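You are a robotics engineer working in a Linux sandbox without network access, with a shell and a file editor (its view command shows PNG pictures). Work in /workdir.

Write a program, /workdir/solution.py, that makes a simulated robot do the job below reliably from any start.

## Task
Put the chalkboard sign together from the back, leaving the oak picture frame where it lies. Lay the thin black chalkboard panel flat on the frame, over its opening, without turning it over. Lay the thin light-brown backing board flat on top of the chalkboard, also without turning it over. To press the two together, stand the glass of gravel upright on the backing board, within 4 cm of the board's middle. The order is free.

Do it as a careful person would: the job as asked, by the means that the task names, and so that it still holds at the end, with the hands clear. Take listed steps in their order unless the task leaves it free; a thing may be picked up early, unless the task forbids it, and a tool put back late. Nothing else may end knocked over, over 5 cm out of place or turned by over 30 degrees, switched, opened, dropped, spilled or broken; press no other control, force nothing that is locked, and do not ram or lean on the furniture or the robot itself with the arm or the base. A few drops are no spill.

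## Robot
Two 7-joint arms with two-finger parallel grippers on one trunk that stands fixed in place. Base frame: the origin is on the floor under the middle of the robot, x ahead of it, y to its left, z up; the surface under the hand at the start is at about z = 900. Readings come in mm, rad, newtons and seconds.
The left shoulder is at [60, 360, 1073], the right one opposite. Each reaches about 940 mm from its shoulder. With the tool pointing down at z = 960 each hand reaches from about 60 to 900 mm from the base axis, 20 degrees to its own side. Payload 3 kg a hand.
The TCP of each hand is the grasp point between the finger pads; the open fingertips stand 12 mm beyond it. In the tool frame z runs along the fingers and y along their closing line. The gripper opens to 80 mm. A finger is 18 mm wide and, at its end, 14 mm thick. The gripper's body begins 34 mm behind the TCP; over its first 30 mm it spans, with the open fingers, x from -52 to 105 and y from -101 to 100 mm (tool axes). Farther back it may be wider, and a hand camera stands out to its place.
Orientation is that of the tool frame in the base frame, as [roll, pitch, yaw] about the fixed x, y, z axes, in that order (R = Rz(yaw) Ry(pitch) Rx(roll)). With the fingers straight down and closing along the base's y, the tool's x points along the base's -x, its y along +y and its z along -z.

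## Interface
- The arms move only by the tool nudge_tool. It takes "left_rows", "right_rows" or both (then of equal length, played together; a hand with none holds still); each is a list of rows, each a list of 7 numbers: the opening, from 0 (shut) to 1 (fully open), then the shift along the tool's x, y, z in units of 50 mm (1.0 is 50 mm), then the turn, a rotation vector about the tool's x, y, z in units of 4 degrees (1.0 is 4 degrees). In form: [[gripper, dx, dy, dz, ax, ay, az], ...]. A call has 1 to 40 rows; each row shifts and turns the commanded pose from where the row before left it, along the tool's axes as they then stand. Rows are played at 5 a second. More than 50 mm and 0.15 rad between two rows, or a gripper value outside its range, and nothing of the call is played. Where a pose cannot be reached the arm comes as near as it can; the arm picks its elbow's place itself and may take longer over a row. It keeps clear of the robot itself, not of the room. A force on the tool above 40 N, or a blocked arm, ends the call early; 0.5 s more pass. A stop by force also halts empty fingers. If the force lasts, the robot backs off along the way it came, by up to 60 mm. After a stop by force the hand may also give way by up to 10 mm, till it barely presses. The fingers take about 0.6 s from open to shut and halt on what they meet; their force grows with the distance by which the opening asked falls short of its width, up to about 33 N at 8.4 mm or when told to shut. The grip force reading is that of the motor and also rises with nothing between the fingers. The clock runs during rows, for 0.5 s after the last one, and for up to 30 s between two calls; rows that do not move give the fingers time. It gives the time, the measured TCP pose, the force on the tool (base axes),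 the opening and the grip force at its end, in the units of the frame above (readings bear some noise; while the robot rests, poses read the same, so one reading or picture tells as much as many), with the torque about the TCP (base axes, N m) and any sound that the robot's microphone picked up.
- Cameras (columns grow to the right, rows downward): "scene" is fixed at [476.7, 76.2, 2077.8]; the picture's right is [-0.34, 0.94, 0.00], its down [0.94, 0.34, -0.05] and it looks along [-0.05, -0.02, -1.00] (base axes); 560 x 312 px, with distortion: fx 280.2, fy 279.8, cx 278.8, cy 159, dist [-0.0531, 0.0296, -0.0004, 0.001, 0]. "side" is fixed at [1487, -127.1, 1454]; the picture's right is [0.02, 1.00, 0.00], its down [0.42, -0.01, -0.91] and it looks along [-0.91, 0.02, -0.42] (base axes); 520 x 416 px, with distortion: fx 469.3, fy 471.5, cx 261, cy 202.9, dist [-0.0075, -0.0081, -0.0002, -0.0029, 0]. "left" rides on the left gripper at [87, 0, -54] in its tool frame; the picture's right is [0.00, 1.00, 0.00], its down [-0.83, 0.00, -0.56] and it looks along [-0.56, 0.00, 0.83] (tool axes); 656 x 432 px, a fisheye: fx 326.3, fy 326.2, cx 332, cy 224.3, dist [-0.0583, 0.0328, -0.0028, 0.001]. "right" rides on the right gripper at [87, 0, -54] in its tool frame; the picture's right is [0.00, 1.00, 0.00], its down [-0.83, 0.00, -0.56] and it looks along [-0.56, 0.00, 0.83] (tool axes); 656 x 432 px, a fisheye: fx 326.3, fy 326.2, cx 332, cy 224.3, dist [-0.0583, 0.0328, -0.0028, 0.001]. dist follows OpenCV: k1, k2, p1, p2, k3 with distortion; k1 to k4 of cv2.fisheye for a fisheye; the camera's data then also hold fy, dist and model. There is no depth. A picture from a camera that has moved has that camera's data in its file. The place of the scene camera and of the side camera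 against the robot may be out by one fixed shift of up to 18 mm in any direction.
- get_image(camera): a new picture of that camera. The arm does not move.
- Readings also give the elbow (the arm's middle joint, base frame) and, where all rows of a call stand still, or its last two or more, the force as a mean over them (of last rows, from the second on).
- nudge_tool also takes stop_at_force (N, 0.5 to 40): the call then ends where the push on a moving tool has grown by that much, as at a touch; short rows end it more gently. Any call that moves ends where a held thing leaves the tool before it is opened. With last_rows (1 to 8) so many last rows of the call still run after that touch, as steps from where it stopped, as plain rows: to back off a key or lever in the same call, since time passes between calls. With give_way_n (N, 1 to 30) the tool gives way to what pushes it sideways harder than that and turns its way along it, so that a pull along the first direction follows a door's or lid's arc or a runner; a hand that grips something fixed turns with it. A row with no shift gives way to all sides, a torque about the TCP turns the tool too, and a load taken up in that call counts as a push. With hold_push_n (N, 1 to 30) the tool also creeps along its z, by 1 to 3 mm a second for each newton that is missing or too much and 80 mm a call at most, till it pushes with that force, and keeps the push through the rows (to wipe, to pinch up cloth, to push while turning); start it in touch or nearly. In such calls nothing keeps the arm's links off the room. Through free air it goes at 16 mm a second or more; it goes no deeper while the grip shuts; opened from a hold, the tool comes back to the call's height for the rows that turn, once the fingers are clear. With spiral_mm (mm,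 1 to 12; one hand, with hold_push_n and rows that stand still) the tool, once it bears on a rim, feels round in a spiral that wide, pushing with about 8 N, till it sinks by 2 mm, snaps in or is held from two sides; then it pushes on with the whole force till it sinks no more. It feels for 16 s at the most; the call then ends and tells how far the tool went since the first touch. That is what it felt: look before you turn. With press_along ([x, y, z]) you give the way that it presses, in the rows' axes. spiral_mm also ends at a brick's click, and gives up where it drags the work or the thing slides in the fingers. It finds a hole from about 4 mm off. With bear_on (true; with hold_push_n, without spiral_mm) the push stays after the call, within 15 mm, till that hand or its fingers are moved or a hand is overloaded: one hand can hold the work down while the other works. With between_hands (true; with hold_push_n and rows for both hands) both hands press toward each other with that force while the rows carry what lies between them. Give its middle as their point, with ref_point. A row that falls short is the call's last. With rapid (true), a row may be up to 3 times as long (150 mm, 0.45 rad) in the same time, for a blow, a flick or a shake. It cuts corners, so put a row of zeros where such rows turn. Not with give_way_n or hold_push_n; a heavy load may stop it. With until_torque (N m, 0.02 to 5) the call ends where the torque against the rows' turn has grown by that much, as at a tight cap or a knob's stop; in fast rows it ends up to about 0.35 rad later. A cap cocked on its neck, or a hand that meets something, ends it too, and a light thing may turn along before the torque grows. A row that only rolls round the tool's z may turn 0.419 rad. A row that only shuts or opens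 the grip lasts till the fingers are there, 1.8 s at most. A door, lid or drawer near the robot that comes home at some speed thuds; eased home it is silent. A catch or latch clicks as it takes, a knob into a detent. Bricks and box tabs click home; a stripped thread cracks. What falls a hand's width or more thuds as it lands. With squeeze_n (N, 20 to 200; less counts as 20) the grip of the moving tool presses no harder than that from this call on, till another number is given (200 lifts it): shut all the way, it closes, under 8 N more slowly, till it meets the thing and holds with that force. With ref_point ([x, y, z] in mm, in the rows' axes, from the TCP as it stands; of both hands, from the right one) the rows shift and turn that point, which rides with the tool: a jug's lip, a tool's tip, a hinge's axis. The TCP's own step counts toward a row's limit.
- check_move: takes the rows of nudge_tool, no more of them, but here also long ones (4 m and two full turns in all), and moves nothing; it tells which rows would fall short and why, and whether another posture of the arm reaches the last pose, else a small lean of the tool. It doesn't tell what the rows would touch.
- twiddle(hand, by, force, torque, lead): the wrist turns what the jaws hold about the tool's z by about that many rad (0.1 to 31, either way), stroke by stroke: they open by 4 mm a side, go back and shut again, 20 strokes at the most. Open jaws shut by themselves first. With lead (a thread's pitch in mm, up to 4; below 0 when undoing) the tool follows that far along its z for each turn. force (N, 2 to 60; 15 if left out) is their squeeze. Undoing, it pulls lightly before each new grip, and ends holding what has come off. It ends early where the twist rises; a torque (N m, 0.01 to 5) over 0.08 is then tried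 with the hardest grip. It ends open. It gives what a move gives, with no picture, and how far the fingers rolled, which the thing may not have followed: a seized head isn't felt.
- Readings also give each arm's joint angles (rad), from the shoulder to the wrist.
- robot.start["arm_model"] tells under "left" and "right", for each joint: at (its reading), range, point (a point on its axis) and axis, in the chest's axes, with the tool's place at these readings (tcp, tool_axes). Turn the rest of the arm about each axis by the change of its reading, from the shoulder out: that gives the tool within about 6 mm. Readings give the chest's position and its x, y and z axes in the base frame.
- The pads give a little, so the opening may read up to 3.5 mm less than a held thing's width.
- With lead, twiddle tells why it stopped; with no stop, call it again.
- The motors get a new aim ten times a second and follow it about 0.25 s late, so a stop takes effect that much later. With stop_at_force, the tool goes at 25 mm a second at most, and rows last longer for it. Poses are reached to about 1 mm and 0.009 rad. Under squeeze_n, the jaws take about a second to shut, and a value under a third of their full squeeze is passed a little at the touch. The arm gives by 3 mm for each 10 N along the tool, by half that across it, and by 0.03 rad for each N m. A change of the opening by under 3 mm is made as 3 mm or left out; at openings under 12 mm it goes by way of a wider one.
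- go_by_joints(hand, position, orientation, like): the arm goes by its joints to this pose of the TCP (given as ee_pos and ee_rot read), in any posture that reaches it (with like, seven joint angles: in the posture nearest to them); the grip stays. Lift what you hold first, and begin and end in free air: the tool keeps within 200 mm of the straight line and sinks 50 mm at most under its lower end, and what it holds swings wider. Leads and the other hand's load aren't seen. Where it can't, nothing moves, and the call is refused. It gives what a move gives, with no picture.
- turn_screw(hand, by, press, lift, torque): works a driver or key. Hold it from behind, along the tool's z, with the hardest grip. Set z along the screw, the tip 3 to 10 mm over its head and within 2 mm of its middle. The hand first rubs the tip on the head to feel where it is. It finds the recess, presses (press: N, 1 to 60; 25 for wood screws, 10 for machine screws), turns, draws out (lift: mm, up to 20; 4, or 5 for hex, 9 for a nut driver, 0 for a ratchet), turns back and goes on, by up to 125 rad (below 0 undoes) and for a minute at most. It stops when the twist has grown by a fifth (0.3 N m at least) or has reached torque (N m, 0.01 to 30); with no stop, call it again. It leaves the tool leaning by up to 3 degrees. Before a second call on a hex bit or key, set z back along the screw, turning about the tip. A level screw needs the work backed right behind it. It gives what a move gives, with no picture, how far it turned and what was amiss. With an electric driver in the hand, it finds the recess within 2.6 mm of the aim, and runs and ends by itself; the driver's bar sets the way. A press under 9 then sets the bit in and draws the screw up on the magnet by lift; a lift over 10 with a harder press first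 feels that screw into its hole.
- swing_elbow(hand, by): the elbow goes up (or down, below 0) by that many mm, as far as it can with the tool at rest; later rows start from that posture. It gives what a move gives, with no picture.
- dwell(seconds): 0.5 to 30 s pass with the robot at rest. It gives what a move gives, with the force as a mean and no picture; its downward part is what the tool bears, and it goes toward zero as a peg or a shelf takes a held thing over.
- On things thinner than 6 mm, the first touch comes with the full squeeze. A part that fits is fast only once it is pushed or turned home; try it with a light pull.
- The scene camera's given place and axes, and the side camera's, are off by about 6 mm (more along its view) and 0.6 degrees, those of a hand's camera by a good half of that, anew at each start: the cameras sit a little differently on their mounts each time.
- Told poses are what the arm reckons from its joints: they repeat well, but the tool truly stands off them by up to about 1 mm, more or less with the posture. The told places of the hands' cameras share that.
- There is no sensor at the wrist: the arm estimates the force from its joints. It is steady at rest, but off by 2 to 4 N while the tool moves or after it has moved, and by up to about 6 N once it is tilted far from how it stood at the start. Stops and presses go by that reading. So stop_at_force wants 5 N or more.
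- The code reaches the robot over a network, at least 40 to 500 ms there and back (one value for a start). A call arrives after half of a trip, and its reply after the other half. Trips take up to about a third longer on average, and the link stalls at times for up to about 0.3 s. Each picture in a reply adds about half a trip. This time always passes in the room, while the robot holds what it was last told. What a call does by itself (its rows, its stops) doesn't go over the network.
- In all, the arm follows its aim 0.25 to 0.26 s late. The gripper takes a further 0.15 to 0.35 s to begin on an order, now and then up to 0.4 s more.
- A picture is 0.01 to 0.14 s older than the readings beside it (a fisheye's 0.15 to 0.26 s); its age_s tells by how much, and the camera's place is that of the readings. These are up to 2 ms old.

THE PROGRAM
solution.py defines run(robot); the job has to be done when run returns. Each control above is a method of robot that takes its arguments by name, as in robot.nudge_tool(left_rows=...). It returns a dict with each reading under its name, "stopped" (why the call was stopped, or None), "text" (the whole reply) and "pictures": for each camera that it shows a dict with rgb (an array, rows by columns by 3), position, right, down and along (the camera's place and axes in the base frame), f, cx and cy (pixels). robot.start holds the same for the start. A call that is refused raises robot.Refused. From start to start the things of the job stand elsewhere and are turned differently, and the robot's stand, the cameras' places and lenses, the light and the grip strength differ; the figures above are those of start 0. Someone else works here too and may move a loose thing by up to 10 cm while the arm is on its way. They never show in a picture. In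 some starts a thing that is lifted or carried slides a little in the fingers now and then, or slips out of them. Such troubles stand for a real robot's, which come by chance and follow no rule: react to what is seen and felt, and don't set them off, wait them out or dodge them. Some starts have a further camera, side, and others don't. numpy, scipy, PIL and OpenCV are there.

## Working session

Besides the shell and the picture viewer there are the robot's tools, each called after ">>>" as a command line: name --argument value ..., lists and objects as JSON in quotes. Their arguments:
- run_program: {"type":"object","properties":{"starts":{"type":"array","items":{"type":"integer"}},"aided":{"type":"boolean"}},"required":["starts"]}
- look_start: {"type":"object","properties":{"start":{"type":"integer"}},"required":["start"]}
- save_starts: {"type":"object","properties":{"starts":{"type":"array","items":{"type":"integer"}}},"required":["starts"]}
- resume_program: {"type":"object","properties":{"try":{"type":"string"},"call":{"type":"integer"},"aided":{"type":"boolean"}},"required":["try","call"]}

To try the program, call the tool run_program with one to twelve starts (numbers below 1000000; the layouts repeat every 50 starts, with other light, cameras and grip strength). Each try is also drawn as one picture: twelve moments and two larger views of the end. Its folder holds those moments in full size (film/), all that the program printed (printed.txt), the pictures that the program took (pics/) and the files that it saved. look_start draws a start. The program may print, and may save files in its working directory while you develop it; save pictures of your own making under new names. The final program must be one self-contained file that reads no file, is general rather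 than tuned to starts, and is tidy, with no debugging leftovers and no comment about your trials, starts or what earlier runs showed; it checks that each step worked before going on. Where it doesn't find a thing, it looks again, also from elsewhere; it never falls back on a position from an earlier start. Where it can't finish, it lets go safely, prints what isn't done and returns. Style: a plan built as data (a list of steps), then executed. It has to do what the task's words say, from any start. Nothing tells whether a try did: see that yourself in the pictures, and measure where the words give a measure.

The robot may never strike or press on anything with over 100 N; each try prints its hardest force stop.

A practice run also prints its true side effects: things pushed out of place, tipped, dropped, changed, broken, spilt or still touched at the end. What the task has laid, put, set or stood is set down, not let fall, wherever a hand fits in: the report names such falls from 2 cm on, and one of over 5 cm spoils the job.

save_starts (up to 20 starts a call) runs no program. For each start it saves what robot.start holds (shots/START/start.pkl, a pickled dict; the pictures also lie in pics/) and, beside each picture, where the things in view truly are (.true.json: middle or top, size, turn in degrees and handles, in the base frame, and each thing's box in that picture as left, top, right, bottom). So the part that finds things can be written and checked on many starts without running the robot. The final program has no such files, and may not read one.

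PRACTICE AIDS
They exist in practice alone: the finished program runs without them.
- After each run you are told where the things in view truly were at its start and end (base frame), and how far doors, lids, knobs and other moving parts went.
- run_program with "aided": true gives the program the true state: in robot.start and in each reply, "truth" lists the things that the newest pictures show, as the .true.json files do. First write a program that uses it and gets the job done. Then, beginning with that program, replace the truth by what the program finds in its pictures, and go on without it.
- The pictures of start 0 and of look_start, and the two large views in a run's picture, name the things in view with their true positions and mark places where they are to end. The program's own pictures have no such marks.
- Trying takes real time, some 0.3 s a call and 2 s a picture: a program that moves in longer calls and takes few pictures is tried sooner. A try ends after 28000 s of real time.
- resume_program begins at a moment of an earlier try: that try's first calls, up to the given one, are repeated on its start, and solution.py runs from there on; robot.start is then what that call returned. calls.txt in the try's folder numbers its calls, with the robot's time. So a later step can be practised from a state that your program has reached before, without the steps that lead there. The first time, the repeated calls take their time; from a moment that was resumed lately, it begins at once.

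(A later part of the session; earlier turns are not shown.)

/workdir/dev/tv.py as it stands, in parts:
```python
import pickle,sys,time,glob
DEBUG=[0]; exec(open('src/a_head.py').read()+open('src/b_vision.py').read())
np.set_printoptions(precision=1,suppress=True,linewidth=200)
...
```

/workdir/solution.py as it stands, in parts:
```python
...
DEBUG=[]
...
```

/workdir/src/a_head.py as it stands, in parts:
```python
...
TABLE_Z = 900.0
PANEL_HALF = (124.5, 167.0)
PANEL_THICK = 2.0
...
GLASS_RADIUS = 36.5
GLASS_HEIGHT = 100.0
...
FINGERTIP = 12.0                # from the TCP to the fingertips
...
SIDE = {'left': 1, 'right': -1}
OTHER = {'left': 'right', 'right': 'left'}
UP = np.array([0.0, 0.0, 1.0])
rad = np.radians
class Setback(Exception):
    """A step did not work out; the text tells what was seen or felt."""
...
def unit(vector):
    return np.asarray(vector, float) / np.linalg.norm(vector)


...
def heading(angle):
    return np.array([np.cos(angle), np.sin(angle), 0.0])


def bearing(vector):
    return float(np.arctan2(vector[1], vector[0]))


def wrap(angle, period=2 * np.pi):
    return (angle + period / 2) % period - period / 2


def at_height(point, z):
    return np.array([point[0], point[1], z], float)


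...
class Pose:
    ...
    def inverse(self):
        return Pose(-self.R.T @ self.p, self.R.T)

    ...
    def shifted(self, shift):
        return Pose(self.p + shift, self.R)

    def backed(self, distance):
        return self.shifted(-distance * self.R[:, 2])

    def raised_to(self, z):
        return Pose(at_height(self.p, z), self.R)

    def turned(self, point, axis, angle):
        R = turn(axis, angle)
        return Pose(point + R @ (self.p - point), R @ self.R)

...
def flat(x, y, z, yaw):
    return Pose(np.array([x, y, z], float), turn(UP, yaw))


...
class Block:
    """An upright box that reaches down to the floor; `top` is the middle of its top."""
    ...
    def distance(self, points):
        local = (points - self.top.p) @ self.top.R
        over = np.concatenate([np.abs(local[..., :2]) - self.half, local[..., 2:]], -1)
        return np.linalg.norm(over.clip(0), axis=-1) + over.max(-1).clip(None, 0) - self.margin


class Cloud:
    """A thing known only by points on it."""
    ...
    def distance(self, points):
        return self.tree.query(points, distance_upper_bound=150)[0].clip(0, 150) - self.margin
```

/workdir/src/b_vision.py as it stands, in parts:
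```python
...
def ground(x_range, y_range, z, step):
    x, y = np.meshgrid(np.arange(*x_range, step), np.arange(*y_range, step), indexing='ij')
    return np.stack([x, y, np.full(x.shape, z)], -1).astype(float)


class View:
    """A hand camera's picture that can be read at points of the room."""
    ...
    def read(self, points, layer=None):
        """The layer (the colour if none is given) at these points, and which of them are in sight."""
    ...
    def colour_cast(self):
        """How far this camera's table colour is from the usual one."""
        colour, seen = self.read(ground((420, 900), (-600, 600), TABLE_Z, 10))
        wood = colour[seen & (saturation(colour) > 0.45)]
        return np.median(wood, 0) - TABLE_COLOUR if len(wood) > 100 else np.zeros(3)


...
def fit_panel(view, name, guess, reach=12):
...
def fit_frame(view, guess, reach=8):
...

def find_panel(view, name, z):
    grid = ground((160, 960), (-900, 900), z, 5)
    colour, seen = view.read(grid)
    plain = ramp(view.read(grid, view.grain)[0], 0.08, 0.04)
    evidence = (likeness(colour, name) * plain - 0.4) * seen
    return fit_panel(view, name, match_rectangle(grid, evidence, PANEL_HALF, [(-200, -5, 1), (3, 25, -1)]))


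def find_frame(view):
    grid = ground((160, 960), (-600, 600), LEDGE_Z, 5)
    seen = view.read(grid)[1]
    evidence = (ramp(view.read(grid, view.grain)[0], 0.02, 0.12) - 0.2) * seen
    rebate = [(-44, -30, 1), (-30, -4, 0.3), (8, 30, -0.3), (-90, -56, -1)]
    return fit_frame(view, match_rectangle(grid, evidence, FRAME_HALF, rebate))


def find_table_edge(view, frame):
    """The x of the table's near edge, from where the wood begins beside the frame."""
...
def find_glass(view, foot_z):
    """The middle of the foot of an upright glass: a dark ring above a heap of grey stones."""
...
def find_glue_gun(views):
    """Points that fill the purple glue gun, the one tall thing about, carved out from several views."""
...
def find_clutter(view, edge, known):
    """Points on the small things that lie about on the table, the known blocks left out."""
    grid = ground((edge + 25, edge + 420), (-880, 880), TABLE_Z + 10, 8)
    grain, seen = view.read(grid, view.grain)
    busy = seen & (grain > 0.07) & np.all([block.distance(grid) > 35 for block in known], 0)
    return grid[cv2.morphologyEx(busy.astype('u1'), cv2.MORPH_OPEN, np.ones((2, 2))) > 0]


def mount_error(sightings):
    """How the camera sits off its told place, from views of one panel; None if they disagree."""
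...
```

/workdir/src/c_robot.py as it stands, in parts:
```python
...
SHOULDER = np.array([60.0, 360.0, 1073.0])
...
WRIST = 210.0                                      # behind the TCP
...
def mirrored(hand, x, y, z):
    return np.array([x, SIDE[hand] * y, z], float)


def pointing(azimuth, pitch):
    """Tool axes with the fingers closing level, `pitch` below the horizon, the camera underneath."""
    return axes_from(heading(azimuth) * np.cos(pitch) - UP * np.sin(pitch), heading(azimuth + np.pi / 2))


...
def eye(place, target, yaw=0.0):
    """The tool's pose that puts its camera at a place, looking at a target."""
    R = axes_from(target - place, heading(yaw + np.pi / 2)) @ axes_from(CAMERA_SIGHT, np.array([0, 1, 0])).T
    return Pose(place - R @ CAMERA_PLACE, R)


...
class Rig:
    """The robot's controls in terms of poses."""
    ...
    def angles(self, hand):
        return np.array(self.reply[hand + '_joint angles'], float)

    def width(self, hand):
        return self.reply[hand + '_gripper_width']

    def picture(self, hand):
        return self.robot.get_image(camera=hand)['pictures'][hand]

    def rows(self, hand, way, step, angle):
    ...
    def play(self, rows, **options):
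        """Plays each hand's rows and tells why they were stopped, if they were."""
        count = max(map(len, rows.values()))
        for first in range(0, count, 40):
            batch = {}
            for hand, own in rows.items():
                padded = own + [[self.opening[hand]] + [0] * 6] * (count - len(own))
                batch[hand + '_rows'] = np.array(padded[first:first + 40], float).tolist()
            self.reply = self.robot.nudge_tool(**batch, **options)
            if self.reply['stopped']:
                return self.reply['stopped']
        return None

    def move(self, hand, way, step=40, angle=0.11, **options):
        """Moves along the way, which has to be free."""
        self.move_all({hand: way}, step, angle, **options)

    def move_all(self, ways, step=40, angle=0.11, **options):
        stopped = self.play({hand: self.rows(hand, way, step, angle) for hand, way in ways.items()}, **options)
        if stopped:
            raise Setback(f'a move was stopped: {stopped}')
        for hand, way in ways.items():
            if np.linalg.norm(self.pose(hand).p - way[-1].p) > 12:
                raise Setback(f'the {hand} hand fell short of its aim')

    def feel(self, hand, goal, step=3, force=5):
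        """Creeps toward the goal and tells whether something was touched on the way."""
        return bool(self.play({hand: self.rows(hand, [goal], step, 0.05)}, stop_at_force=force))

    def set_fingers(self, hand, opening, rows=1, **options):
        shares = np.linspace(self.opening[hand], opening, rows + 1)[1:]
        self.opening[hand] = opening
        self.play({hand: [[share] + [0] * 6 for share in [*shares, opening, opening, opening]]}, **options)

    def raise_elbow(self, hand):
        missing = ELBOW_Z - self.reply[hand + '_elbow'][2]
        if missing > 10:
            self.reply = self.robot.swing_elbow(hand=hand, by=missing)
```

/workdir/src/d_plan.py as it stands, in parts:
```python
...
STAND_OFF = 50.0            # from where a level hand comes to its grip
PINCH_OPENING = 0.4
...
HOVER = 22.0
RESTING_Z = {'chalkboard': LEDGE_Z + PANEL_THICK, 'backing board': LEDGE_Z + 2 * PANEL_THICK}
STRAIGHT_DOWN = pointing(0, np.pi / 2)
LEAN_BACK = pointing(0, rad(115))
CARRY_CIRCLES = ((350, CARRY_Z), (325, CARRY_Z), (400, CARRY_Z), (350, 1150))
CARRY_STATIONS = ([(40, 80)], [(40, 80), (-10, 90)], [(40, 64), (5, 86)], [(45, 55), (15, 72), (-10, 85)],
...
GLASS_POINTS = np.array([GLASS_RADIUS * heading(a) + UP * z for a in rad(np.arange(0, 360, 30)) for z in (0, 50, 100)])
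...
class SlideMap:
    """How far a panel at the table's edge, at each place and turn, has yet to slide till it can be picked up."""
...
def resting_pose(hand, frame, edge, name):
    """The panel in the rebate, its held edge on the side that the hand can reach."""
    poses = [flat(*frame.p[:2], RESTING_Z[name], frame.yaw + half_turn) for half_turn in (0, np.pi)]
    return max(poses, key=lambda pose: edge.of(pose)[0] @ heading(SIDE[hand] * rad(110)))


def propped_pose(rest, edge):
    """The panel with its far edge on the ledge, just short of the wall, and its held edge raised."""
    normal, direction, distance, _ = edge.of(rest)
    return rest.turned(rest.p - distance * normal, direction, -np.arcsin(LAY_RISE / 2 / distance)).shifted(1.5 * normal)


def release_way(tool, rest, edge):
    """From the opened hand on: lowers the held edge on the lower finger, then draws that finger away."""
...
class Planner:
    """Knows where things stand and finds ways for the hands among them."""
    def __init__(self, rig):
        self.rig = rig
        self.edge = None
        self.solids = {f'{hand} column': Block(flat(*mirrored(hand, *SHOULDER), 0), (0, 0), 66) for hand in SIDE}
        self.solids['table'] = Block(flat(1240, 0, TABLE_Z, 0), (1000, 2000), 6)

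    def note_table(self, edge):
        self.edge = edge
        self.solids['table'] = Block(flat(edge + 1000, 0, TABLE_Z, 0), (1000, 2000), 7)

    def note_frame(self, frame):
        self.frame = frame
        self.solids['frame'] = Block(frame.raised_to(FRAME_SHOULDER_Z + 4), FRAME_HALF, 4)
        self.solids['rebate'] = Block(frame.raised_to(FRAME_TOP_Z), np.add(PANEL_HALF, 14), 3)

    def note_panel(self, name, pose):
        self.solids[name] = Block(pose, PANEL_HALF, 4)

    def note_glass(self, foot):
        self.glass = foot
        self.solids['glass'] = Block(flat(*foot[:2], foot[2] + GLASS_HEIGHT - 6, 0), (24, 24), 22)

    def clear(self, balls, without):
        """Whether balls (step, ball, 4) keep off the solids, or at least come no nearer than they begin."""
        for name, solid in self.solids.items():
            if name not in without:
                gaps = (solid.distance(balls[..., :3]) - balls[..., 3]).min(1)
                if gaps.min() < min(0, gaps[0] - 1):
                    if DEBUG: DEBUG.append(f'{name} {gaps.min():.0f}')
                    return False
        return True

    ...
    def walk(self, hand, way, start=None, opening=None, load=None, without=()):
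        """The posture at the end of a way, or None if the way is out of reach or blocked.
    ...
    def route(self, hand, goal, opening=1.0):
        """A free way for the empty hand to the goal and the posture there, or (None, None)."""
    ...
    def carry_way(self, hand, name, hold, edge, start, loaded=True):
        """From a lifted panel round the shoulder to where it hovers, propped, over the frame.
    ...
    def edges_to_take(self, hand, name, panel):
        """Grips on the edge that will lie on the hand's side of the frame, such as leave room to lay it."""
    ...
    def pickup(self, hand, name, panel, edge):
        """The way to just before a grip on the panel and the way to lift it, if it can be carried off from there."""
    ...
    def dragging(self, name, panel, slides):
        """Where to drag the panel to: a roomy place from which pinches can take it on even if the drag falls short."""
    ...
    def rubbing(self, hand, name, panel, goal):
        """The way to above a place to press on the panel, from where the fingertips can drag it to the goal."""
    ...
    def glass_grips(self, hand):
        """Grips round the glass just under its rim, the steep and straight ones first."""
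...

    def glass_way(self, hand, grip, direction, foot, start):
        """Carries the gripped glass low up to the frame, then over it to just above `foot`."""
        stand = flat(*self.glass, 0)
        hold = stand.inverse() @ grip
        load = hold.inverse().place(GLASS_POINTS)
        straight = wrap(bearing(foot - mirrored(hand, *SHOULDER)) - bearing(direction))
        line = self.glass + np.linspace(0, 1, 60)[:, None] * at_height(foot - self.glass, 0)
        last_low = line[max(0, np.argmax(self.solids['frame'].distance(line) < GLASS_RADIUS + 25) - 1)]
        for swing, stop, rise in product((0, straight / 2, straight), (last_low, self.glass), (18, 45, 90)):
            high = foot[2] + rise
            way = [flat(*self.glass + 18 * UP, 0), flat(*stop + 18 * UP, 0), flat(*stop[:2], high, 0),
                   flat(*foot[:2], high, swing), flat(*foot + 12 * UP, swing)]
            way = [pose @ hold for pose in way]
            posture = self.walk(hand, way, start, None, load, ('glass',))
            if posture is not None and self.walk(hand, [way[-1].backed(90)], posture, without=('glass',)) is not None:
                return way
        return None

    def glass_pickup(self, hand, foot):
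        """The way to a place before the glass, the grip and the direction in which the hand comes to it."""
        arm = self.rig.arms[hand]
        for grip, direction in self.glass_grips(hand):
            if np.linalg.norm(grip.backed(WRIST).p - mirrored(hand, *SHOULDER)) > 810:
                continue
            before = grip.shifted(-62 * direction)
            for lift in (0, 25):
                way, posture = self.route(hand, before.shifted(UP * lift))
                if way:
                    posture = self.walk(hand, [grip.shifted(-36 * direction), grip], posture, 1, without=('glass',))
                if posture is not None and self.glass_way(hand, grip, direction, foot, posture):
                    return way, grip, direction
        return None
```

```bash
cd /workdir; cat > src/e_job.py <<'E'

# ---------------------------------------------------------------- the job

PANELS = ('chalkboard', 'backing board')
ON_TABLE_Z = TABLE_Z + PANEL_THICK
WIGGLE = 3.5 * np.array([(0, 0, 0), (1, 1, 0), (-1, 1, 0), (-1, -1, 0), (1, -1, 0), (1, 1, 0), (0, 0, 0)])


def overview(hand, shift=(0, 0, 0)):
    return eye(mirrored(hand, 470, 300, 1420) + shift, mirrored(hand, 470, 260, TABLE_Z))


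def mismatch(one, other):
    """How far apart, at the most, the corners of a panel in these two poses are."""
    return np.linalg.norm((one.p - other.p)[:2]) + np.hypot(*PANEL_HALF) * abs(wrap(one.yaw - other.yaw, np.pi))


@dataclass
class Load:
    """What a hand carries."""
    hand: str
    hold: Pose              # the tool's pose in the thing's axes
    trail: list             # the thing's poses since it was gripped
    edge: Edge = None


class Job:
    """The steps of the job, and what is known between them."""

    def __init__(self, robot):
        self.rig = Rig(robot)
        self.planner = Planner(self.rig)
        self.mounts = {hand: flat(0, 0, 0, 0) for hand in SIDE}
        self.casts = {hand: np.zeros(3) for hand in SIDE}
        self.hands = {}
        self.load = None
        self.finished = set()
        self.setbacks = 0

    # ---- looking

    def view(self, hand, picture=None):
        return View(picture or self.rig.picture(hand), self.mounts[hand], self.casts[hand])

    def reach(self, hand, goal):
        """Takes the empty hand to the goal, if there is a free way, and tells whether there was."""
        here = self.rig.pose(hand)
        if np.linalg.norm(here.p - goal.p) < 5 and np.abs(here.R - goal.R).max() < 0.03:
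            return True
        way, _ = self.planner.route(hand, goal)
        if way:
            self.rig.move(hand, way)
        return bool(way)

    def park(self, hand):
        if not self.reach(hand, overview(hand)):
            raise Setback(f'there is no free way back for the {hand} hand')
        self.rig.raise_elbow(hand)

    def views(self, hand, target, places):
        """Views of the target from one place after the other, as far as the hand can get there."""
        for place in places:
            if self.reach(hand, eye(np.array(place, float), target)):
                yield self.view(hand)

    def look_for_panel(self, view, name):
        """The panel in this view, lying on the table or on the frame."""
        sighting = find_panel(view, name, ON_TABLE_Z, self.planner.edge)
        if not sighting and self.planner.frame:
            sighting = find_panel(view, name, RESTING_Z[name], self.planner.edge)
            if sighting and self.planner.solids['frame'].distance(at_height(sighting.pose.p, TABLE_Z)) > 0:
                return None
        return sighting

    def locate_panel(self, name):
        hand, last = self.hands[name], self.planner.panels[name].p
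        x, side = max(last[0], 420), SIDE[hand]
        places = [(x, last[1] - side * 50, 1380), (x + 40, last[1] + side * 50, 1400), (480, side * 150, 1400)]
        for view in self.views(hand, last, places):
            sighting = self.look_for_panel(view, name)
            if sighting:
                self.planner.note_panel(name, sighting.pose)
                return sighting.pose
        raise Setback(f'the {name} was not found')

    def locate_frame(self, hand):
        """Measures the frame from above and gives the view."""
        x, y, _ = last = self.planner.frame.p
        places = [(min(x, 520) + dx, y + SIDE[hand] * dy, z)
                  for dx, dy, z in ((0, 60, 1390), (0, 60, 1330), (-40, 110, 1340), (40, 150, 1370), (0, 220, 1400))]
        for view in self.views(hand, last, places):
            sighting = find_frame(view) or fit_frame(view, self.planner.frame)
            if sighting:
                self.planner.note_frame(sighting.pose)
                if np.linalg.norm(sighting.pose.p - last) > 40:
                    return self.locate_frame(hand)
                return view
        raise Setback('the frame was not found')

    def watch_panel(self, name):
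        """Posts the free hand where its camera sees the other one work."""
        watcher = OTHER[self.hands[name]]
        goals = (eye(mirrored(watcher, 450, y, 1400), mirrored(watcher, 390, -300, TABLE_Z)) for y in (60, 130, 200))
        if not any(self.reach(watcher, goal) for goal in goals):
            raise Setback(f'the {watcher} hand has no free way to its lookout')

    def confirm_panel(self, name):
        """Makes sure, through the free hand's camera, that the panel still lies where it is thought to."""
        view, panel = self.view(OTHER[self.hands[name]]), self.planner.panels[name]
        sighting = fit_panel(view, name, panel) or find_panel(view, name, panel.p[2], self.planner.edge)
        if DEBUG: DEBUG.append(('confirm', sighting and round(mismatch(sighting.pose, panel), 1)))
        if sighting and mismatch(sighting.pose, panel) > 16:
            self.planner.note_panel(name, sighting.pose)
            raise Setback(f'the {name} lies elsewhere now')

    # ---- getting to know the table

    def calibrate(self, hand, name, first):
        """Finds how the hand's camera sits on its mount, from three views of one panel."""
        middle, side = first.pose.p, SIDE[hand]
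        x = max(middle[0], 400)
        sightings = [first]
        for place, yaw in (((x, middle[1] + side * 280, 1300), 0), ((x, middle[1] - side * 40, 1300), side * rad(80))):
            places = (np.array(place) - share * mirrored(hand, 0, 70, -20) for share in (0, 1, 2))
            if any(self.reach(hand, eye(place, at_height(place, TABLE_Z), yaw)) for place in places):
                sightings.append(find_panel(self.view(hand), name, ON_TABLE_Z))
        error = mount_error(sightings) if len(sightings) == 3 and all(sightings) else None
        if error is None and self.setbacks < 3:
            raise Setback(f'the views of the {name} did not agree')
        self.mounts[hand] = self.mounts[hand] @ (error or flat(0, 0, 0, 0))

    def survey(self, _):
        rig, planner = self.rig, self.planner
        shift = 50 * heading(2.4 * self.setbacks) * min(self.setbacks, 1)
        rig.move_all({hand: [rig.pose(hand).raised_to(1260), overview(hand, shift)] for hand in SIDE})
        pictures = {hand: rig.picture(hand) for hand in SIDE}
        for hand, picture in pictures.items():
            self.casts[hand] = self.casts[hand] + self.view(hand, picture).colour_cast()

        calibrated = set()
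        for name in PANELS:
            sightings = {hand: find_panel(self.view(hand, pictures[hand]), name, ON_TABLE_Z) for hand in SIDE}
            hand = next((hand for hand in SIDE if sightings[hand] and SIDE[hand] * sightings[hand].pose.p[1] > 0), None)
            if not hand:
                raise Setback(f'the {name} was not found')
            self.hands[name] = hand
            planner.note_panel(name, sightings[hand].pose)
            if hand not in calibrated:
                self.calibrate(hand, name, sightings[hand])
                calibrated.add(hand)

        overviews = {hand: self.view(hand, picture) for hand, picture in pictures.items()}
        rig.move_all({hand: [eye(mirrored(hand, 560, 220, 1400), mirrored(hand, 780, 120, TABLE_Z))] for hand in SIDE})
        views = [*overviews.values(), *map(self.view, SIDE)]
        frame = next(filter(None, map(find_frame, views)), None)
        glass = next((foot for foot in (find_glass(view, TABLE_Z) for view in views[::-1]) if foot is not None), None)
        if not frame or glass is None:
            raise Setback(f'the {"glass" if frame else "frame"} was not found')
        edges = list(filter(None, (find_table_edge(view, frame.pose) for view in overviews.values())))
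        if not edges:
            raise Setback("the table's edge was not found")
        planner.note_table(min(edges))
        planner.note_frame(frame.pose)
        planner.note_glass(glass)
        known = [planner.solids[name] for name in ('frame', 'rebate', 'glass', *PANELS)]
        clutter = [find_clutter(view, planner.edge, known) for view in overviews.values()]
        planner.note_obstacles(find_glue_gun(views),
                               np.vstack([own[SIDE[hand] * own[:, 1] > 150] for hand, own in zip(SIDE, clutter)]))
        self.finished.add('table')

    # ---- sliding a panel

    def touch_down(self, hand, surface_z):
        """Lowers the fingertips onto a surface at this height."""
        goal = self.rig.pose(hand).raised_to(surface_z + FINGERTIP - 8)
        for _ in range(3):
            touched = self.rig.feel(hand, goal, step=4)
            if self.rig.pose(hand).p[2] < surface_z + FINGERTIP + 12:
                break
        else:
            raise Setback('the fingertips met something too high up')
        if not touched:
            raise Setback('the fingertips met nothing')

    def rub(self, hand, way, step):
        """Presses the fingertips on what they touch, slides them along the way and lifts them."""
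        start = self.rig.pose(hand)
        rows = self.rig.rests(hand, 3) + self.rig.rows(hand, [pose.raised_to(start.p[2]) for pose in way], step, 0.06)
        stopped = self.rig.play({hand: rows}, hold_push_n=7, press_along=(start.R.T @ -UP).tolist())
        self.rig.move(hand, [self.rig.pose(hand).shifted(UP * 45)], step=15)
        if stopped:
            raise Setback(f'the fingertips were stopped: {stopped}')

    def drag(self, name, goal):
        hand, panel = self.hands[name], self.planner.panels[name]
        plan = self.planner.rubbing(hand, name, panel, goal)
        if not plan:
            raise Setback(f'there is no free way to press on the {name}')
        way, end = plan
        self.rig.move(hand, way)
        self.touch_down(hand, panel.p[2])
        self.confirm_panel(name)
        self.rub(hand, [end], step=8)
        self.planner.note_panel(name, goal)
        self.locate_panel(name)

    def pinch(self, name, way, edge):
        """Comes along the way, slips the fingers over the panel's jutting edge and shuts them."""
        hand, panel = self.hands[name], self.planner.panels[name]
        self.rig.opening[hand] = PINCH_OPENING
        self.rig.move(hand, way)
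        self.confirm_panel(name)
        if self.rig.feel(hand, edge.grip(hand, panel), step=5, force=9):
            raise Setback(f'the hand met something on its way to the {name}')
        self.rig.set_fingers(hand, 0)
        if self.rig.width(hand) > 5:
            raise Setback(f'the fingers did not shut on the {name}')

    def turn_panel(self, name, way, edge, slide):
        hand = self.hands[name]
        self.pinch(name, way, edge)
        self.rig.move(hand, [edge.grip(hand, pose) for pose in slide], step=16, angle=0.06)
        self.planner.note_panel(name, slide[-1])
        self.let_go(hand)

    def let_go(self, hand):
        """Opens the fingers and draws the hand back along them."""
        level = abs(self.rig.pose(hand).R[2, 2]) < 0.2
        self.rig.set_fingers(hand, max(self.rig.opening[hand], PINCH_OPENING) if level else 1, rows=2)
        self.rig.move(hand, [self.rig.pose(hand).backed(STAND_OFF)], step=15)

    def on_frame(self, name):
        return self.planner.panels[name].p[2] > ON_TABLE_Z + 20

    def pickup_of(self, name, edges):
        hand, panel = self.hands[name], self.planner.panels[name]
        plans = ((edge, self.planner.pickup(hand, name, panel, edge)) for edge in edges)
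        return next(((edge, *plan) for edge, plan in plans if plan), None)

    def edges_of(self, name):
        edges = self.planner.edges_to_take(self.hands[name], name, self.planner.panels[name])
        if not edges:
            raise Setback(f'the hand has no room to lay the {name} on the frame')
        return edges

    def bring_to_edge(self, name):
        """Drags and turns the panel till a level hand can take it at the table's edge."""
        hand = self.hands[name]
        self.locate_panel(name)
        if self.on_frame(name):
            return
        self.watch_panel(name)
        for _ in range(10):
            panel, edges = self.planner.panels[name], self.edges_of(name)
            if self.pickup_of(name, edges):
                return
            slides = SlideMap(self.planner, hand, name, panel, edges)
            turning = self.planner.turning(hand, name, panel, edges, slides)
            if turning:
                self.turn_panel(name, *turning)
                continue
            goal = self.planner.dragging(name, panel, slides)
            if not goal:
                break
            self.drag(name, goal)
        raise Setback(f'the {name} could not be brought to where the hand can take it')

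    # ---- carrying and laying a panel

    def carry(self, way, step=25, angle=0.07):
        for pose in way:
            self.rig.move(self.load.hand, [pose], step, angle)
            self.load.trail.append(pose @ self.load.hold.inverse())

    def measure_hold(self, name):
        """Finds, through the free hand's camera, how the panel sits in the fingers; tells by how much that changed."""
        load = self.load
        view, tool = self.view(OTHER[load.hand]), self.rig.pose(load.hand)
        expected = tool @ load.hold.inverse()
        sighting = fit_panel(view, name, expected)
        if not sighting and expected.R[2, 2] > 0.999:
            sighting = find_panel(view, name, expected.p[2])
        if DEBUG: DEBUG.append(('hold', sighting and sighting.pose, expected))
        if not sighting:
            return None
        seen = max((sighting.pose @ flat(0, 0, 0, spin) for spin in (0, np.pi)), key=lambda pose: pose.R[:, 0] @ expected.R[:, 0])
        load.hold = seen.inverse() @ tool
        return mismatch(seen, expected)

    def pick_up_panel(self, name):
        if self.on_frame(name):
            return
        hand, panel = self.hands[name], self.planner.panels[name]
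        plan = self.pickup_of(name, self.edges_of(name))
        if not plan:
            raise Setback(f'the hand cannot take the {name} where it lies')
        edge, way, lift = plan
        self.pinch(name, way, edge)
        self.load = Load(hand, panel.inverse() @ self.rig.pose(hand), [panel], edge)
        self.carry(lift, step=15, angle=0.05)
        if fit_panel(self.view(OTHER[hand]), name, panel):
            self.load = None
            raise Setback(f'the {name} stayed on the table')
        self.rig.raise_elbow(hand)

    def lay_panel(self, name):
        """Carries the panel over the frame, sets its far edge on the ledge and lowers the other."""
        if self.on_frame(name):
            return
        rig, load, hand = self.rig, self.load, self.load.hand
        self.locate_frame(OTHER[hand])
        way = self.planner.carry_way(hand, name, load.hold, load.edge, rig.angles(hand))
        if not way:
            raise Setback(f'there is no free way to carry the {name}')
        self.carry(way[:-1])
        if self.measure_hold(name) is None:
            self.load = None
            raise Setback(f'the {name} is not seen in the hand')
        rest = resting_pose(hand, self.planner.frame, load.edge, name)
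        propped = propped_pose(rest, load.edge)
        for _ in range(3):
            self.carry([propped.shifted(UP * HOVER) @ load.hold], step=12, angle=0.05)
            if (self.measure_hold(name) or 0) < 4:
                break
        rig.move(hand, [propped.shifted(UP * 8) @ load.hold], step=6)
        rig.move(hand, [propped @ load.hold], step=3)
        way = release_way(rig.pose(hand), rest, load.edge)
        rig.set_fingers(hand, 1, rows=7)
        self.load = None
        self.planner.note_panel(name, rest)
        rig.move(hand, way[:2], step=5, angle=0.04)
        rig.move(hand, way[2:], step=3)
        rig.move(hand, [way[-1].backed(40)], step=15)

    def seat_panel(self, name):
        """Presses on the panel's middle and works it about till it lies square in the rebate."""
        hand = self.hands[name]
        self.park(OTHER[hand])
        for attempt in range(6):
            view = self.locate_frame(hand)
            frame = self.planner.frame
            sighting = fit_panel(view, name, frame.raised_to(RESTING_Z[name])) or self.look_for_panel(view, name)
            if not sighting:
                raise Setback(f'the {name} is not seen on the frame')
            panel = sighting.pose
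            self.planner.note_panel(name, panel)
            if not self.on_frame(name):
                raise Setback(f'the {name} lies on the table')
            if DEBUG: DEBUG.append(('seat', (panel.p - frame.p)[:2].round(1), round(np.degrees(wrap(panel.yaw - frame.yaw, np.pi)), 2)))
            if attempt and mismatch(panel, frame) < 3 + attempt:
                self.finished.add(name)
                return self.park(hand)
            top = Pose(panel.p + UP * 60, pointing(bearing(panel.p - mirrored(hand, *SHOULDER)) / 2, np.pi / 2))
            if not self.reach(hand, top):
                raise Setback(f'there is no free way to press on the {name}')
            self.touch_down(hand, panel.p[2])
            home = top.turned(top.p, UP, 2 * wrap(frame.yaw - panel.yaw, np.pi)).shifted(frame.p - panel.p)
            self.rub(hand, [home.shifted(shift) for shift in WIGGLE], step=4)
        raise Setback(f'the {name} does not settle in the rebate')

    # ---- the glass

    def locate_glass(self, hand):
        """Measures the glass from close above; it may stand on the table or on the board."""
        last = self.planner.glass
        toward = unit(at_height(last - mirrored(hand, *SHOULDER), 0))
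        places = [last - back * toward + UP * up for back, up in ((140, 400), (230, 400), (310, 400), (350, 470))]
        for view in self.views(hand, last + UP * 80, places):
            for z in (TABLE_Z, RESTING_Z['backing board']):
                foot = find_glass(view, z)
                if foot is not None and (self.planner.solids['rebate'].distance(at_height(foot, TABLE_Z)) < 0) == (z > TABLE_Z):
                    self.planner.note_glass(foot)
                    return foot
        raise Setback('the glass was not found')

    def glass_goal(self):
        return at_height(self.planner.frame.p, RESTING_Z['backing board'])

    def glass_in_place(self):
        return np.linalg.norm(self.planner.glass - self.glass_goal()) < 25

    def pick_up_glass(self, _):
        rig, planner = self.rig, self.planner
        for hand in sorted(SIDE, key=lambda hand: -SIDE[hand] * planner.glass[1]):
            self.park(OTHER[hand])
            self.locate_glass(hand)
            if self.glass_in_place():
                return
            plan = planner.glass_pickup(hand, self.glass_goal())
            if plan:
                break
        else:
            raise Setback('neither hand has a free way to the glass')
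        way, before, grip = plan
        rig.opening[hand] = 1
        rig.move(hand, way)
        if DEBUG: self.view(hand)
        if rig.feel(hand, before, step=5) or rig.feel(hand, grip, step=4):
            raise Setback('the hand met something on its way round the glass')
        rig.set_fingers(hand, 0, rows=4)
        if abs(rig.width(hand) - 2 * GLASS_RADIUS) > 7:
            raise Setback('the fingers did not shut round the glass')
        stand = flat(*planner.glass, 0)
        self.load = Load(hand, stand.inverse() @ rig.pose(hand), [stand])

    def stand_glass(self, _):
        if self.glass_in_place():
            return
        rig, load, hand = self.rig, self.load, self.load.hand
        way = self.planner.glass_way(hand, rig.pose(hand), self.glass_goal(), rig.angles(hand))
        if not way:
            raise Setback('there is no free way to carry the glass')
        self.carry(way, step=18, angle=0.06)
        touched = rig.feel(hand, way[-1].shifted(-UP * 22), step=2, force=6)
        if not touched:
            raise Setback('the glass did not touch the board')
        self.planner.note_glass(self.glass_goal())
        self.load = None
        self.let_go(hand)

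    def check_sign(self, _):
        hand = min(SIDE, key=lambda hand: self.rig.pose(hand).p[2])
        self.locate_glass(hand)
        if not self.glass_in_place():
            raise Setback("the glass does not stand at the board's middle")
        self.park(hand)
        self.finished.add('glass')

    # ---- after a setback

    def clear_hands(self):
        """Puts back what is carried and draws the hands away."""
        load, self.load = self.load, None
        if load:
            for pose in load.trail[::-1]:
                self.rig.move(load.hand, [pose @ load.hold], step=15, angle=0.05)
        for hand in SIDE:
            if self.rig.pose(hand).p[2] < 1030:
                self.let_go(hand)
            self.rig.opening[hand] = 1


@dataclass
class Step:
    action: callable
    thing: str
    words: str


PLAN = [
    Step(Job.survey, 'table', 'find the things on the table'),
    *(Step(action, name, words.format(name)) for name in PANELS for action, words in (
        (Job.bring_to_edge, "slide the {} to the table's edge"),
        (Job.pick_up_panel, 'pick up the {}'),
        (Job.lay_panel, 'lay the {} on the frame'),
        (Job.seat_panel, 'seat the {} in the rebate'))),
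    Step(Job.pick_up_glass, 'glass', 'pick up the glass'),
    Step(Job.stand_glass, 'glass', 'stand the glass on the backing board'),
    Step(Job.check_sign, 'glass', 'check the sign'),
]
MOST_SETBACKS = 12


def run(robot):
    """Works through the plan; after a setback, the thing in hand is begun afresh."""
    job = Job(robot)
    while True:
        todo = [step for step in PLAN if step.thing not in job.finished]
        if not todo:
            return print('The sign is put together and the glass stands on it.')
        if job.setbacks > MOST_SETBACKS:
            return print('Not done:', '; '.join(step.words for step in todo))
        try:
            for step in todo:
                step.action(job, step.thing)
        except (Setback, robot.Refused) as trouble:
            print(f'Could not {step.words}: {trouble}')
            job.setbacks += 1
            try:
                job.clear_hands()
            except (Setback, robot.Refused) as trouble:
                print(f'Could not clear the hands: {trouble}')
E
python3 - <<'E'
s=open('src/d_plan.py').read()
s=s.replace("        self.edge = None\n","        self.edge = self.frame = self.glass = None\n        self.panels = {}\n")
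s=s.replace("        self.solids[name] = Block(pose, PANEL_HALF, 4)\n","        self.panels[name] = pose\n        self.solids[name] = Block(pose, PANEL_HALF, 4)\n",1)
s=s.replace('''    def clear(self, balls''','''    def note_obstacles(self, glue_gun, clutter):
        self.solids['glue gun'] = Cloud(glue_gun, 18)
        self.solids['clutter'] = Cloud(np.vstack([clutter, clutter + UP * 18]), 10)

    def clear(self, balls''')
a=s.index("    def glass_way")
s=s[:a]+'''    def glass_way(self, hand, grip, foot, start):
        """Carries the gripped glass low up to the frame, then over it to just above `foot`."""
        hold = flat(*self.glass, 0).inverse() @ grip
        load = hold.inverse().place(GLASS_POINTS)
        straight = wrap(bearing(foot - mirrored(hand, *SHOULDER)) - bearing(grip.R[:, 2]))
        line = self.glass + np.linspace(0, 1, 60)[:, None] * at_height(foot - self.glass, 0)
        last_low = line[max(0, np.argmax(self.solids['frame'].distance(line) < GLASS_RADIUS + 25) - 1)]
        for swing, stop, rise in product((0, straight / 2, straight), (last_low, self.glass), (18, 45, 90)):
            high = foot[2] + rise
            way = [flat(*self.glass + 18 * UP, 0), flat(*stop + 18 * UP, 0), flat(*stop[:2], high, 0),
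                   flat(*foot[:2], high, swing), flat(*foot + 12 * UP, swing)]
            way = [pose @ hold for pose in way]
            posture = self.walk(hand, way, start, None, load, ('glass',))
            if posture is not None and self.walk(hand, [way[-1].backed(90)], posture, without=('glass',)) is not None:
                return way
        return None

    def glass_pickup(self, hand, foot):
        """The way to above the glass, the place just short of it to which the hand sinks, and the grip."""
        for grip, direction in self.glass_grips(hand):
            if np.linalg.norm(grip.backed(WRIST).p - mirrored(hand, *SHOULDER)) > 760:
                continue
            before = grip.shifted(-28 * direction)
            way, posture = self.route(hand, before.raised_to(self.glass[2] + GLASS_HEIGHT + 45))
            posture = self.walk(hand, [before, grip], posture, 1, without=('glass',)) if way else None
            if posture is not None and self.glass_way(hand, grip, foot, posture):
                return way, before, grip
        return None
'''
s=s.replace("SHOULDER)) > 760","SHOULDER)) > 810")
s=s.replace("LEAN_BACK = pointing(0, rad(115))\n","")
open('src/d_plan.py','w').write(s)
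s=open('src/c_robot.py').read()
s=s.replace('''        return self.robot.get_image(camera=hand)['pictures'][hand]
''','''        self.reply = self.robot.dwell(seconds=0.5)
        return self.robot.get_image(camera=hand)['pictures'][hand]

    def rests(self, hand, count):
        return [[self.opening[hand]] + [0] * 6] * count
''').replace("padded = own + [[self.opening[hand]] + [0] * 6] * (count - len(own))","padded = own + self.rests(hand, count - len(own))")
open('src/c_robot.py','w').write(s)
s=open('src/b_vision.py').read()
s=s.replace('''def find_panel(view, name, z):
    grid = ground((160, 960), (-900, 900), z, 5)
    colour, seen = view.read(grid)
''','''def find_panel(view, name, z, table_edge=None):
    grid = ground((160, 960), (-900, 900), z, 5)
    colour, seen = view.read(grid)
    seen &= grid[..., 0] > (table_edge or 0)
''')
open('src/b_vision.py','w').write(s)
E
cat > dev/wrap.py <<'E'

# ---- development wrapper
import time, pickle, traceback, collections
np.set_printoptions(precision=1, suppress=True, linewidth=200)
TRUE = {'chalkboard': 'chalkboard panel', 'backing board': 'backing board', 'frame': 'oak picture frame', 'glass': 'glass of gravel'}
TRUTH = {}; CLOCK = [0, 0]; SAVED = []; LOG = open('log.txt', 'w')
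def log(*a): print('%3d %4.0f' % tuple(CLOCK), *a, file=LOG, flush=True)
class Spy:
    def __init__(s, r): s.r = r; s.start = r.start; s.Refused = r.Refused
    def __getattr__(s, n):
        def call(**k):
            rep = getattr(s.r, n)(**k); CLOCK[0] += 1; CLOCK[1] = rep.get('time', CLOCK[1])
            if n == 'get_image':
                for t in rep.get('truth') or []: TRUTH[t['name']] = t
            if rep.get('stopped'):
                h = 'left' if 'left_rows' in k else 'right'
                log('  stopped:', rep['stopped'][:150], np.array(rep[h + '_ee_pos']), rep[h + '_contact_force'])
            return rep
        return call
def err(name, pose):
    t = TRUTH.get(TRUE[name])
    if not t: return ''
    return 'err %s %.1f | z %s tilt %s' % ((pose.p - t['centre'])[:2], np.degrees(wrap(pose.yaw - rad(t['yaw']), np.pi)), t['centre'][2], t.get('tilt'))
def hook(cls, n, before=None, after=None):
    f = getattr(cls, n)
    def g(s, *a, **k):
        if before: before(s, *a, **k)
        r = f(s, *a, **k)
        if after: after(s, r, *a, **k)
        return r
    setattr(cls, n, g)
def last(tag): return next((d for d in DEBUG[::-1] if isinstance(d, tuple) and isinstance(d[0], str) and d[0] == tag), None)
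def sup(): return next((''.join(str(min(9, int(x * 10))) for x in d[0]) for d in DEBUG[::-1] if isinstance(d, tuple) and np.shape(d[0]) == (4,)), '')
def fmt(p): return '%s %.1f' % (p.p[:2], np.degrees(p.yaw))
hook(Job, 'locate_panel', after=lambda s, r, n: log(' panel', fmt(r), sup(), err(n, r)))
hook(Job, 'locate_frame', after=lambda s, r, h: log(' frame', h, fmt(s.planner.frame), sup(), err('frame', s.planner.frame)))
hook(Job, 'locate_glass', after=lambda s, r, h: log(' glass', h, r, np.round(DEBUG[-1], 2).tolist(), err('glass', flat(*r, 0))))
hook(Job, 'confirm_panel', after=lambda s, r, n: log(' confirm', last('confirm')[1], sup(), err(n, s.planner.panels[n])))
hook(Job, 'measure_hold', after=lambda s, r, n: log(' hold', r and round(r, 1), sup(), r is not None and err(n, last('hold')[1]), '|| expected', err(n, last('hold')[2])[:22]))
hook(Job, 'drag', before=lambda s, n, g: log(' drag to', fmt(g)))
hook(Job, 'turn_panel', before=lambda s, n, w, e, sl: log(' turn to', fmt(sl[-1]), 'by', e.offset, round(np.degrees(e.slant))))
hook(Job, 'pinch', after=lambda s, r, n, w, e: log(' pinched', e.offset, round(np.degrees(e.slant)), s.rig.width(s.hands[n])))
hook(Job, 'touch_down', after=lambda s, r, h, z: log(' touch %.1f' % (s.rig.pose(h).p[2] - z), last('seat') if z > 920 else ''))
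hook(Job, 'calibrate', after=lambda s, r, h, *a: log(' mount', h, s.mounts[h].p, np.degrees(Rotation.from_matrix(s.mounts[h].R).as_rotvec())))
hook(Job, 'view', after=lambda s, r, h, p=None: p is None and SAVED.append((CLOCK[0], h, r.picture, (s.mounts[h].p, s.mounts[h].R), s.casts[h], dict(TRUTH))))
def traced(step):
    f = step.action
    def g(job, thing):
        log(step.words); del DEBUG[1:]
        try: f(job, thing)
        except Exception as e:
            log('SETBACK', e, dict(collections.Counter(d.split()[0] for d in DEBUG[-300:] if isinstance(d, str)))); raise
        if thing == 'table':
            P = job.planner; log(' edge', P.edge, 'glass', P.glass, err('glass', flat(*P.glass, 0)), 'frame', err('frame', P.frame))
            SAVED.append(('solids', P.solids['glue gun'].tree.data, P.solids['clutter'].tree.data))
        if 'seat' in step.words: log(' seated', last('seat'), err(thing, job.planner.frame))
    step.action = g
for _s in PLAN: traced(_s)
MOST_SETBACKS = 5
_run = run
def run(robot):
    t0 = time.process_time()
    try: _run(Spy(robot))
    finally:
        log('cpu %.0f' % (time.process_time() - t0)); pickle.dump(SAVED, open('views.pkl', 'wb'))
E
cat > build.sh <<'E'
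#!/bin/bash
# build.sh dev|final
cd /workdir
if [ "$1" = final ]; then cat src/a_head.py src/b_vision.py src/c_robot.py src/d_plan.py src/e_job.py | grep -v '^ *if DEBUG' > solution.py
else (cat src/a_head.py; echo 'DEBUG=[0]'; cat src/b_vision.py src/c_robot.py src/d_plan.py src/e_job.py dev/wrap.py) > solution.py; fi
python3 -m py_compile solution.py; python3 -m pyflakes solution.py 2>/dev/null | head
E
chmod +x build.sh; ./build.sh dev; df -h /workdir | tail -1
```

```text
/dev/vda        252G  1.9G   80G   3% /
```

>>> run_program --starts '[3]' --aided true

```text
start 3: the program ran to its end; ended at 184 s after 91 calls; force stops 1, the hardest at 40 N; side effects: none; picture: runs/011_start3/film.png
truly, at the start (base frame, mm): chalkboard panel middle [470.0, 410.0, 901.0], turned 0.0 degrees; oak picture frame middle [530.0, 0.0, 921.0], turned 0.0 degrees; backing board middle [470.0, -400.0, 901.0], turned 180.0 degrees; glass of gravel middle [861.0, 16.0, 950.0], turned -26.0 degrees; cordless glue gun middle [793.0, 292.0, 1025.0], turned -14.0 degrees; glue gun trigger middle [771.0, 298.0, 1038.0], slid to -0.0 (shut 0.0, open 14.0); battery pack middle [746.0, 304.0, 923.0], turned -14.0 degrees; cotton rag middle [667.0, -472.0, 907.0], its own corners [[623.0, -385.0, 907.0], [632.0, -588.0, 909.0], [744.0, -560.0, 901.0], [693.0, -358.0, 901.0]], 44% lying open
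truly, at the end (base frame, mm): chalkboard panel middle [530.0, -1.0, 938.0], turned 0.0 degrees; oak picture frame middle [530.0, 0.0, 921.0], turned 0.0 degrees; backing board middle [470.0, -400.0, 901.0], turned 180.0 degrees; glass of gravel middle [861.0, 16.0, 950.0], turned -26.0 degrees; cordless glue gun middle [793.0, 292.0, 1025.0], turned -14.0 degrees; glue gun trigger middle [771.0, 298.0, 1038.0], slid to -0.0 (shut 0.0, open 14.0)
truly, parts that move: glue gun trigger slides from 0 (shut) to 14 (open) mm: -0 at the start, -0 to -0 on the way, -0 at the end; glue gun switch slides from 0 (shut) to 11 (open) mm: 11 at the start, 11 to 11 on the way, 11 at the end
Could not seat the chalkboard in the rebate: the fingertips were stopped: stopped in row 15 (left hand): the force on the tool passed its limit at 40 N (the readings are from after the stop); the commanded pose is now the measured one
Could not slide the chalkboard to the table's edge: there is no free way to press on the chalkboard
Could not slide the chalkboard to the table's edge: there is no free way to press on the chalkboard
Could not slide the chalkboard to the table's edge: there is no free way to press on the chalkboard
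Could not slide the chalkboard to the table's edge: there is no free way to press on the chalkboard
Could not slide the chalkboard to the table's edge: there is no free way to press on the chalkboard
Not done: slide the chalkboard to the table's edge; pick up the chalkboard; lay the chalkboard on the frame; seat the chalkboard in the rebate; slide the backing board to the table's edge; pick up the backing board; lay the backing board on the frame; seat the backing board in the rebate; pick up the glass; stand the glass on the backing board; check the sign
```

```bash
cd /workdir; cut -c1-200 runs/011_start3/log.txt | head -50
```

```text
  0    0 find the things on the table
 11   17  mount left [ 2.3 -4.4  5.4] [ 0.   0.1 -0. ]
 17   28  mount right [-1.3  3.9 -4.2] [-0.2  0.2  0. ]
 22   36  edge 362.0 glass [862.5  13.5 900. ] err [ 1.5 -2.5] 26.0 | z 950.0 tilt 0 frame err [-0.4  1.7] 0.1 | z 921.0 tilt 0
 22   36 slide the chalkboard to the table's edge
 25   40  panel [468.8 409.3] -0.1 9999 err [-1.2 -0.7] -0.1 | z 901.0 tilt 0
 26   44  drag to [412. 448.] -0.1
 28   51   stopped: stopped in row 15 (left hand): the force on the tool changed by as much as was asked; the commanded pose now lies on the row's line, as far along as t [502.2 408.9 917.3] [0.6, -0.
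 28   51  touch 15.3 
 30   53  confirm 2.9 6199 err [-1.2 -0.7] -0.1 | z 901.0 tilt 0
 35   62  panel [415.4 447. ] 0.0 9999 err [-1.6 -1. ] 0.0 | z 901.0 tilt 0
 35   62  turn to [400. 448.] 33.0 by 109.5 15
 38   71  confirm 3.9 9299 err [-1.6 -1. ] 0.0 | z 901.0 tilt 0
 40   76  pinched 109.5 15 2.4
 43   83 pick up the chalkboard
 46   89  confirm 5.1 9699 err [-2. -2.] 0.0 | z 901.0 tilt 0
 48   95  pinched 0 0 2.4
 52  100 lay the chalkboard on the frame
 55  104  frame right [532.   -0.7] -0.1 9099 err [ 2.  -0.7] -0.1 | z 921.0 tilt 0
 60  113  hold 5.6 7999 err [ 2.  -0.3] 0.2 | z 1057.0 tilt 1 || expected err [-3.  -0.3] -0.0 |
 63  117  hold 0.8 9999 err [ 2.4 -0.8] 0.2 | z 1002.0 tilt 15 || expected err [ 1.9 -1.3] 0.1 | 
 69  133 seat the chalkboard in the rebate
 73  140  frame left [528.7   7.8] 0.0 9087 err [-1.3  7.8] 0.0 | z 921.0 tilt 0
 75  147   stopped: stopped in row 15 (left hand): the force on the tool changed by as much as was asked; the commanded pose now lies on the row's line, as far along as t [530.4  -1.9 951.7] [1.5, 0.3
 75  147  touch 12.7 ('seat', array([ 1.6, -9.7]), np.float64(0.09))
 76  150   stopped: stopped in row 15 (left hand): the force on the tool passed its limit at 40 N (the readings are from after the stop); the commanded pose is now the me [529.3   3.8 951.7] [0.8, -0.
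 77  152 SETBACK the fingertips were stopped: stopped in row 15 (left hand): the force on the tool passed its limit at 40 N (the readings are from after the stop); the commanded pose is now the measur
 79  156 slide the chalkboard to the table's edge
 82  160  panel [524.5 -26.4] 0.0 0099 err [ -5.5 -25.4] 0.0 | z 938.0 tilt 0
 83  163  drag to [412. 424.] 0.0
 83  163 SETBACK there is no free way to press on the chalkboard {'reach': 38, 'other': 80, 'glue': 40, 'rebate': 21}
 83  163 slide the chalkboard to the table's edge
 85  168  panel [524.6 -26.1] -0.0 0099 err [ -5.4 -25.1] -0.0 | z 938.0 tilt 0
 85  168  drag to [412. 424.] -0.0
 85  168 SETBACK there is no free way to press on the chalkboard {'reach': 38, 'other': 78, 'glue': 40, 'rebate': 21}
 85  168 slide the chalkboard to the table's edge
 87  174  panel [524.8  -1.8] 0.0 0990 err [-5.2 -0.8] 0.0 | z 938.0 tilt 0
 87  174  drag to [412. 424.] 0.0
 87  174 SETBACK there is no free way to press on the chalkboard {'reach': 37, 'other': 30, 'glue': 40, 'rebate': 26}
 87  174 slide the chalkboard to the table's edge
 89  179  panel [525.  -2.] 0.1 0990 err [-5. -1.] 0.1 | z 938.0 tilt 0
 89  179  drag to [412. 424.] 0.1
 89  179 SETBACK there is no free way to press on the chalkboard {'reach': 37, 'other': 30, 'glue': 40, 'rebate': 26}
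 89  179 slide the chalkboard to the table's edge
 91  183  panel [524.9  -1.9] 0.0 0990 err [-5.1 -0.9] 0.0 | z 938.0 tilt 0
 91  183  drag to [412. 424.] 0.0
 91  183 SETBACK there is no free way to press on the chalkboard {'reach': 37, 'other': 30, 'glue': 40, 'rebate': 26}
 91  183 cpu 24
```

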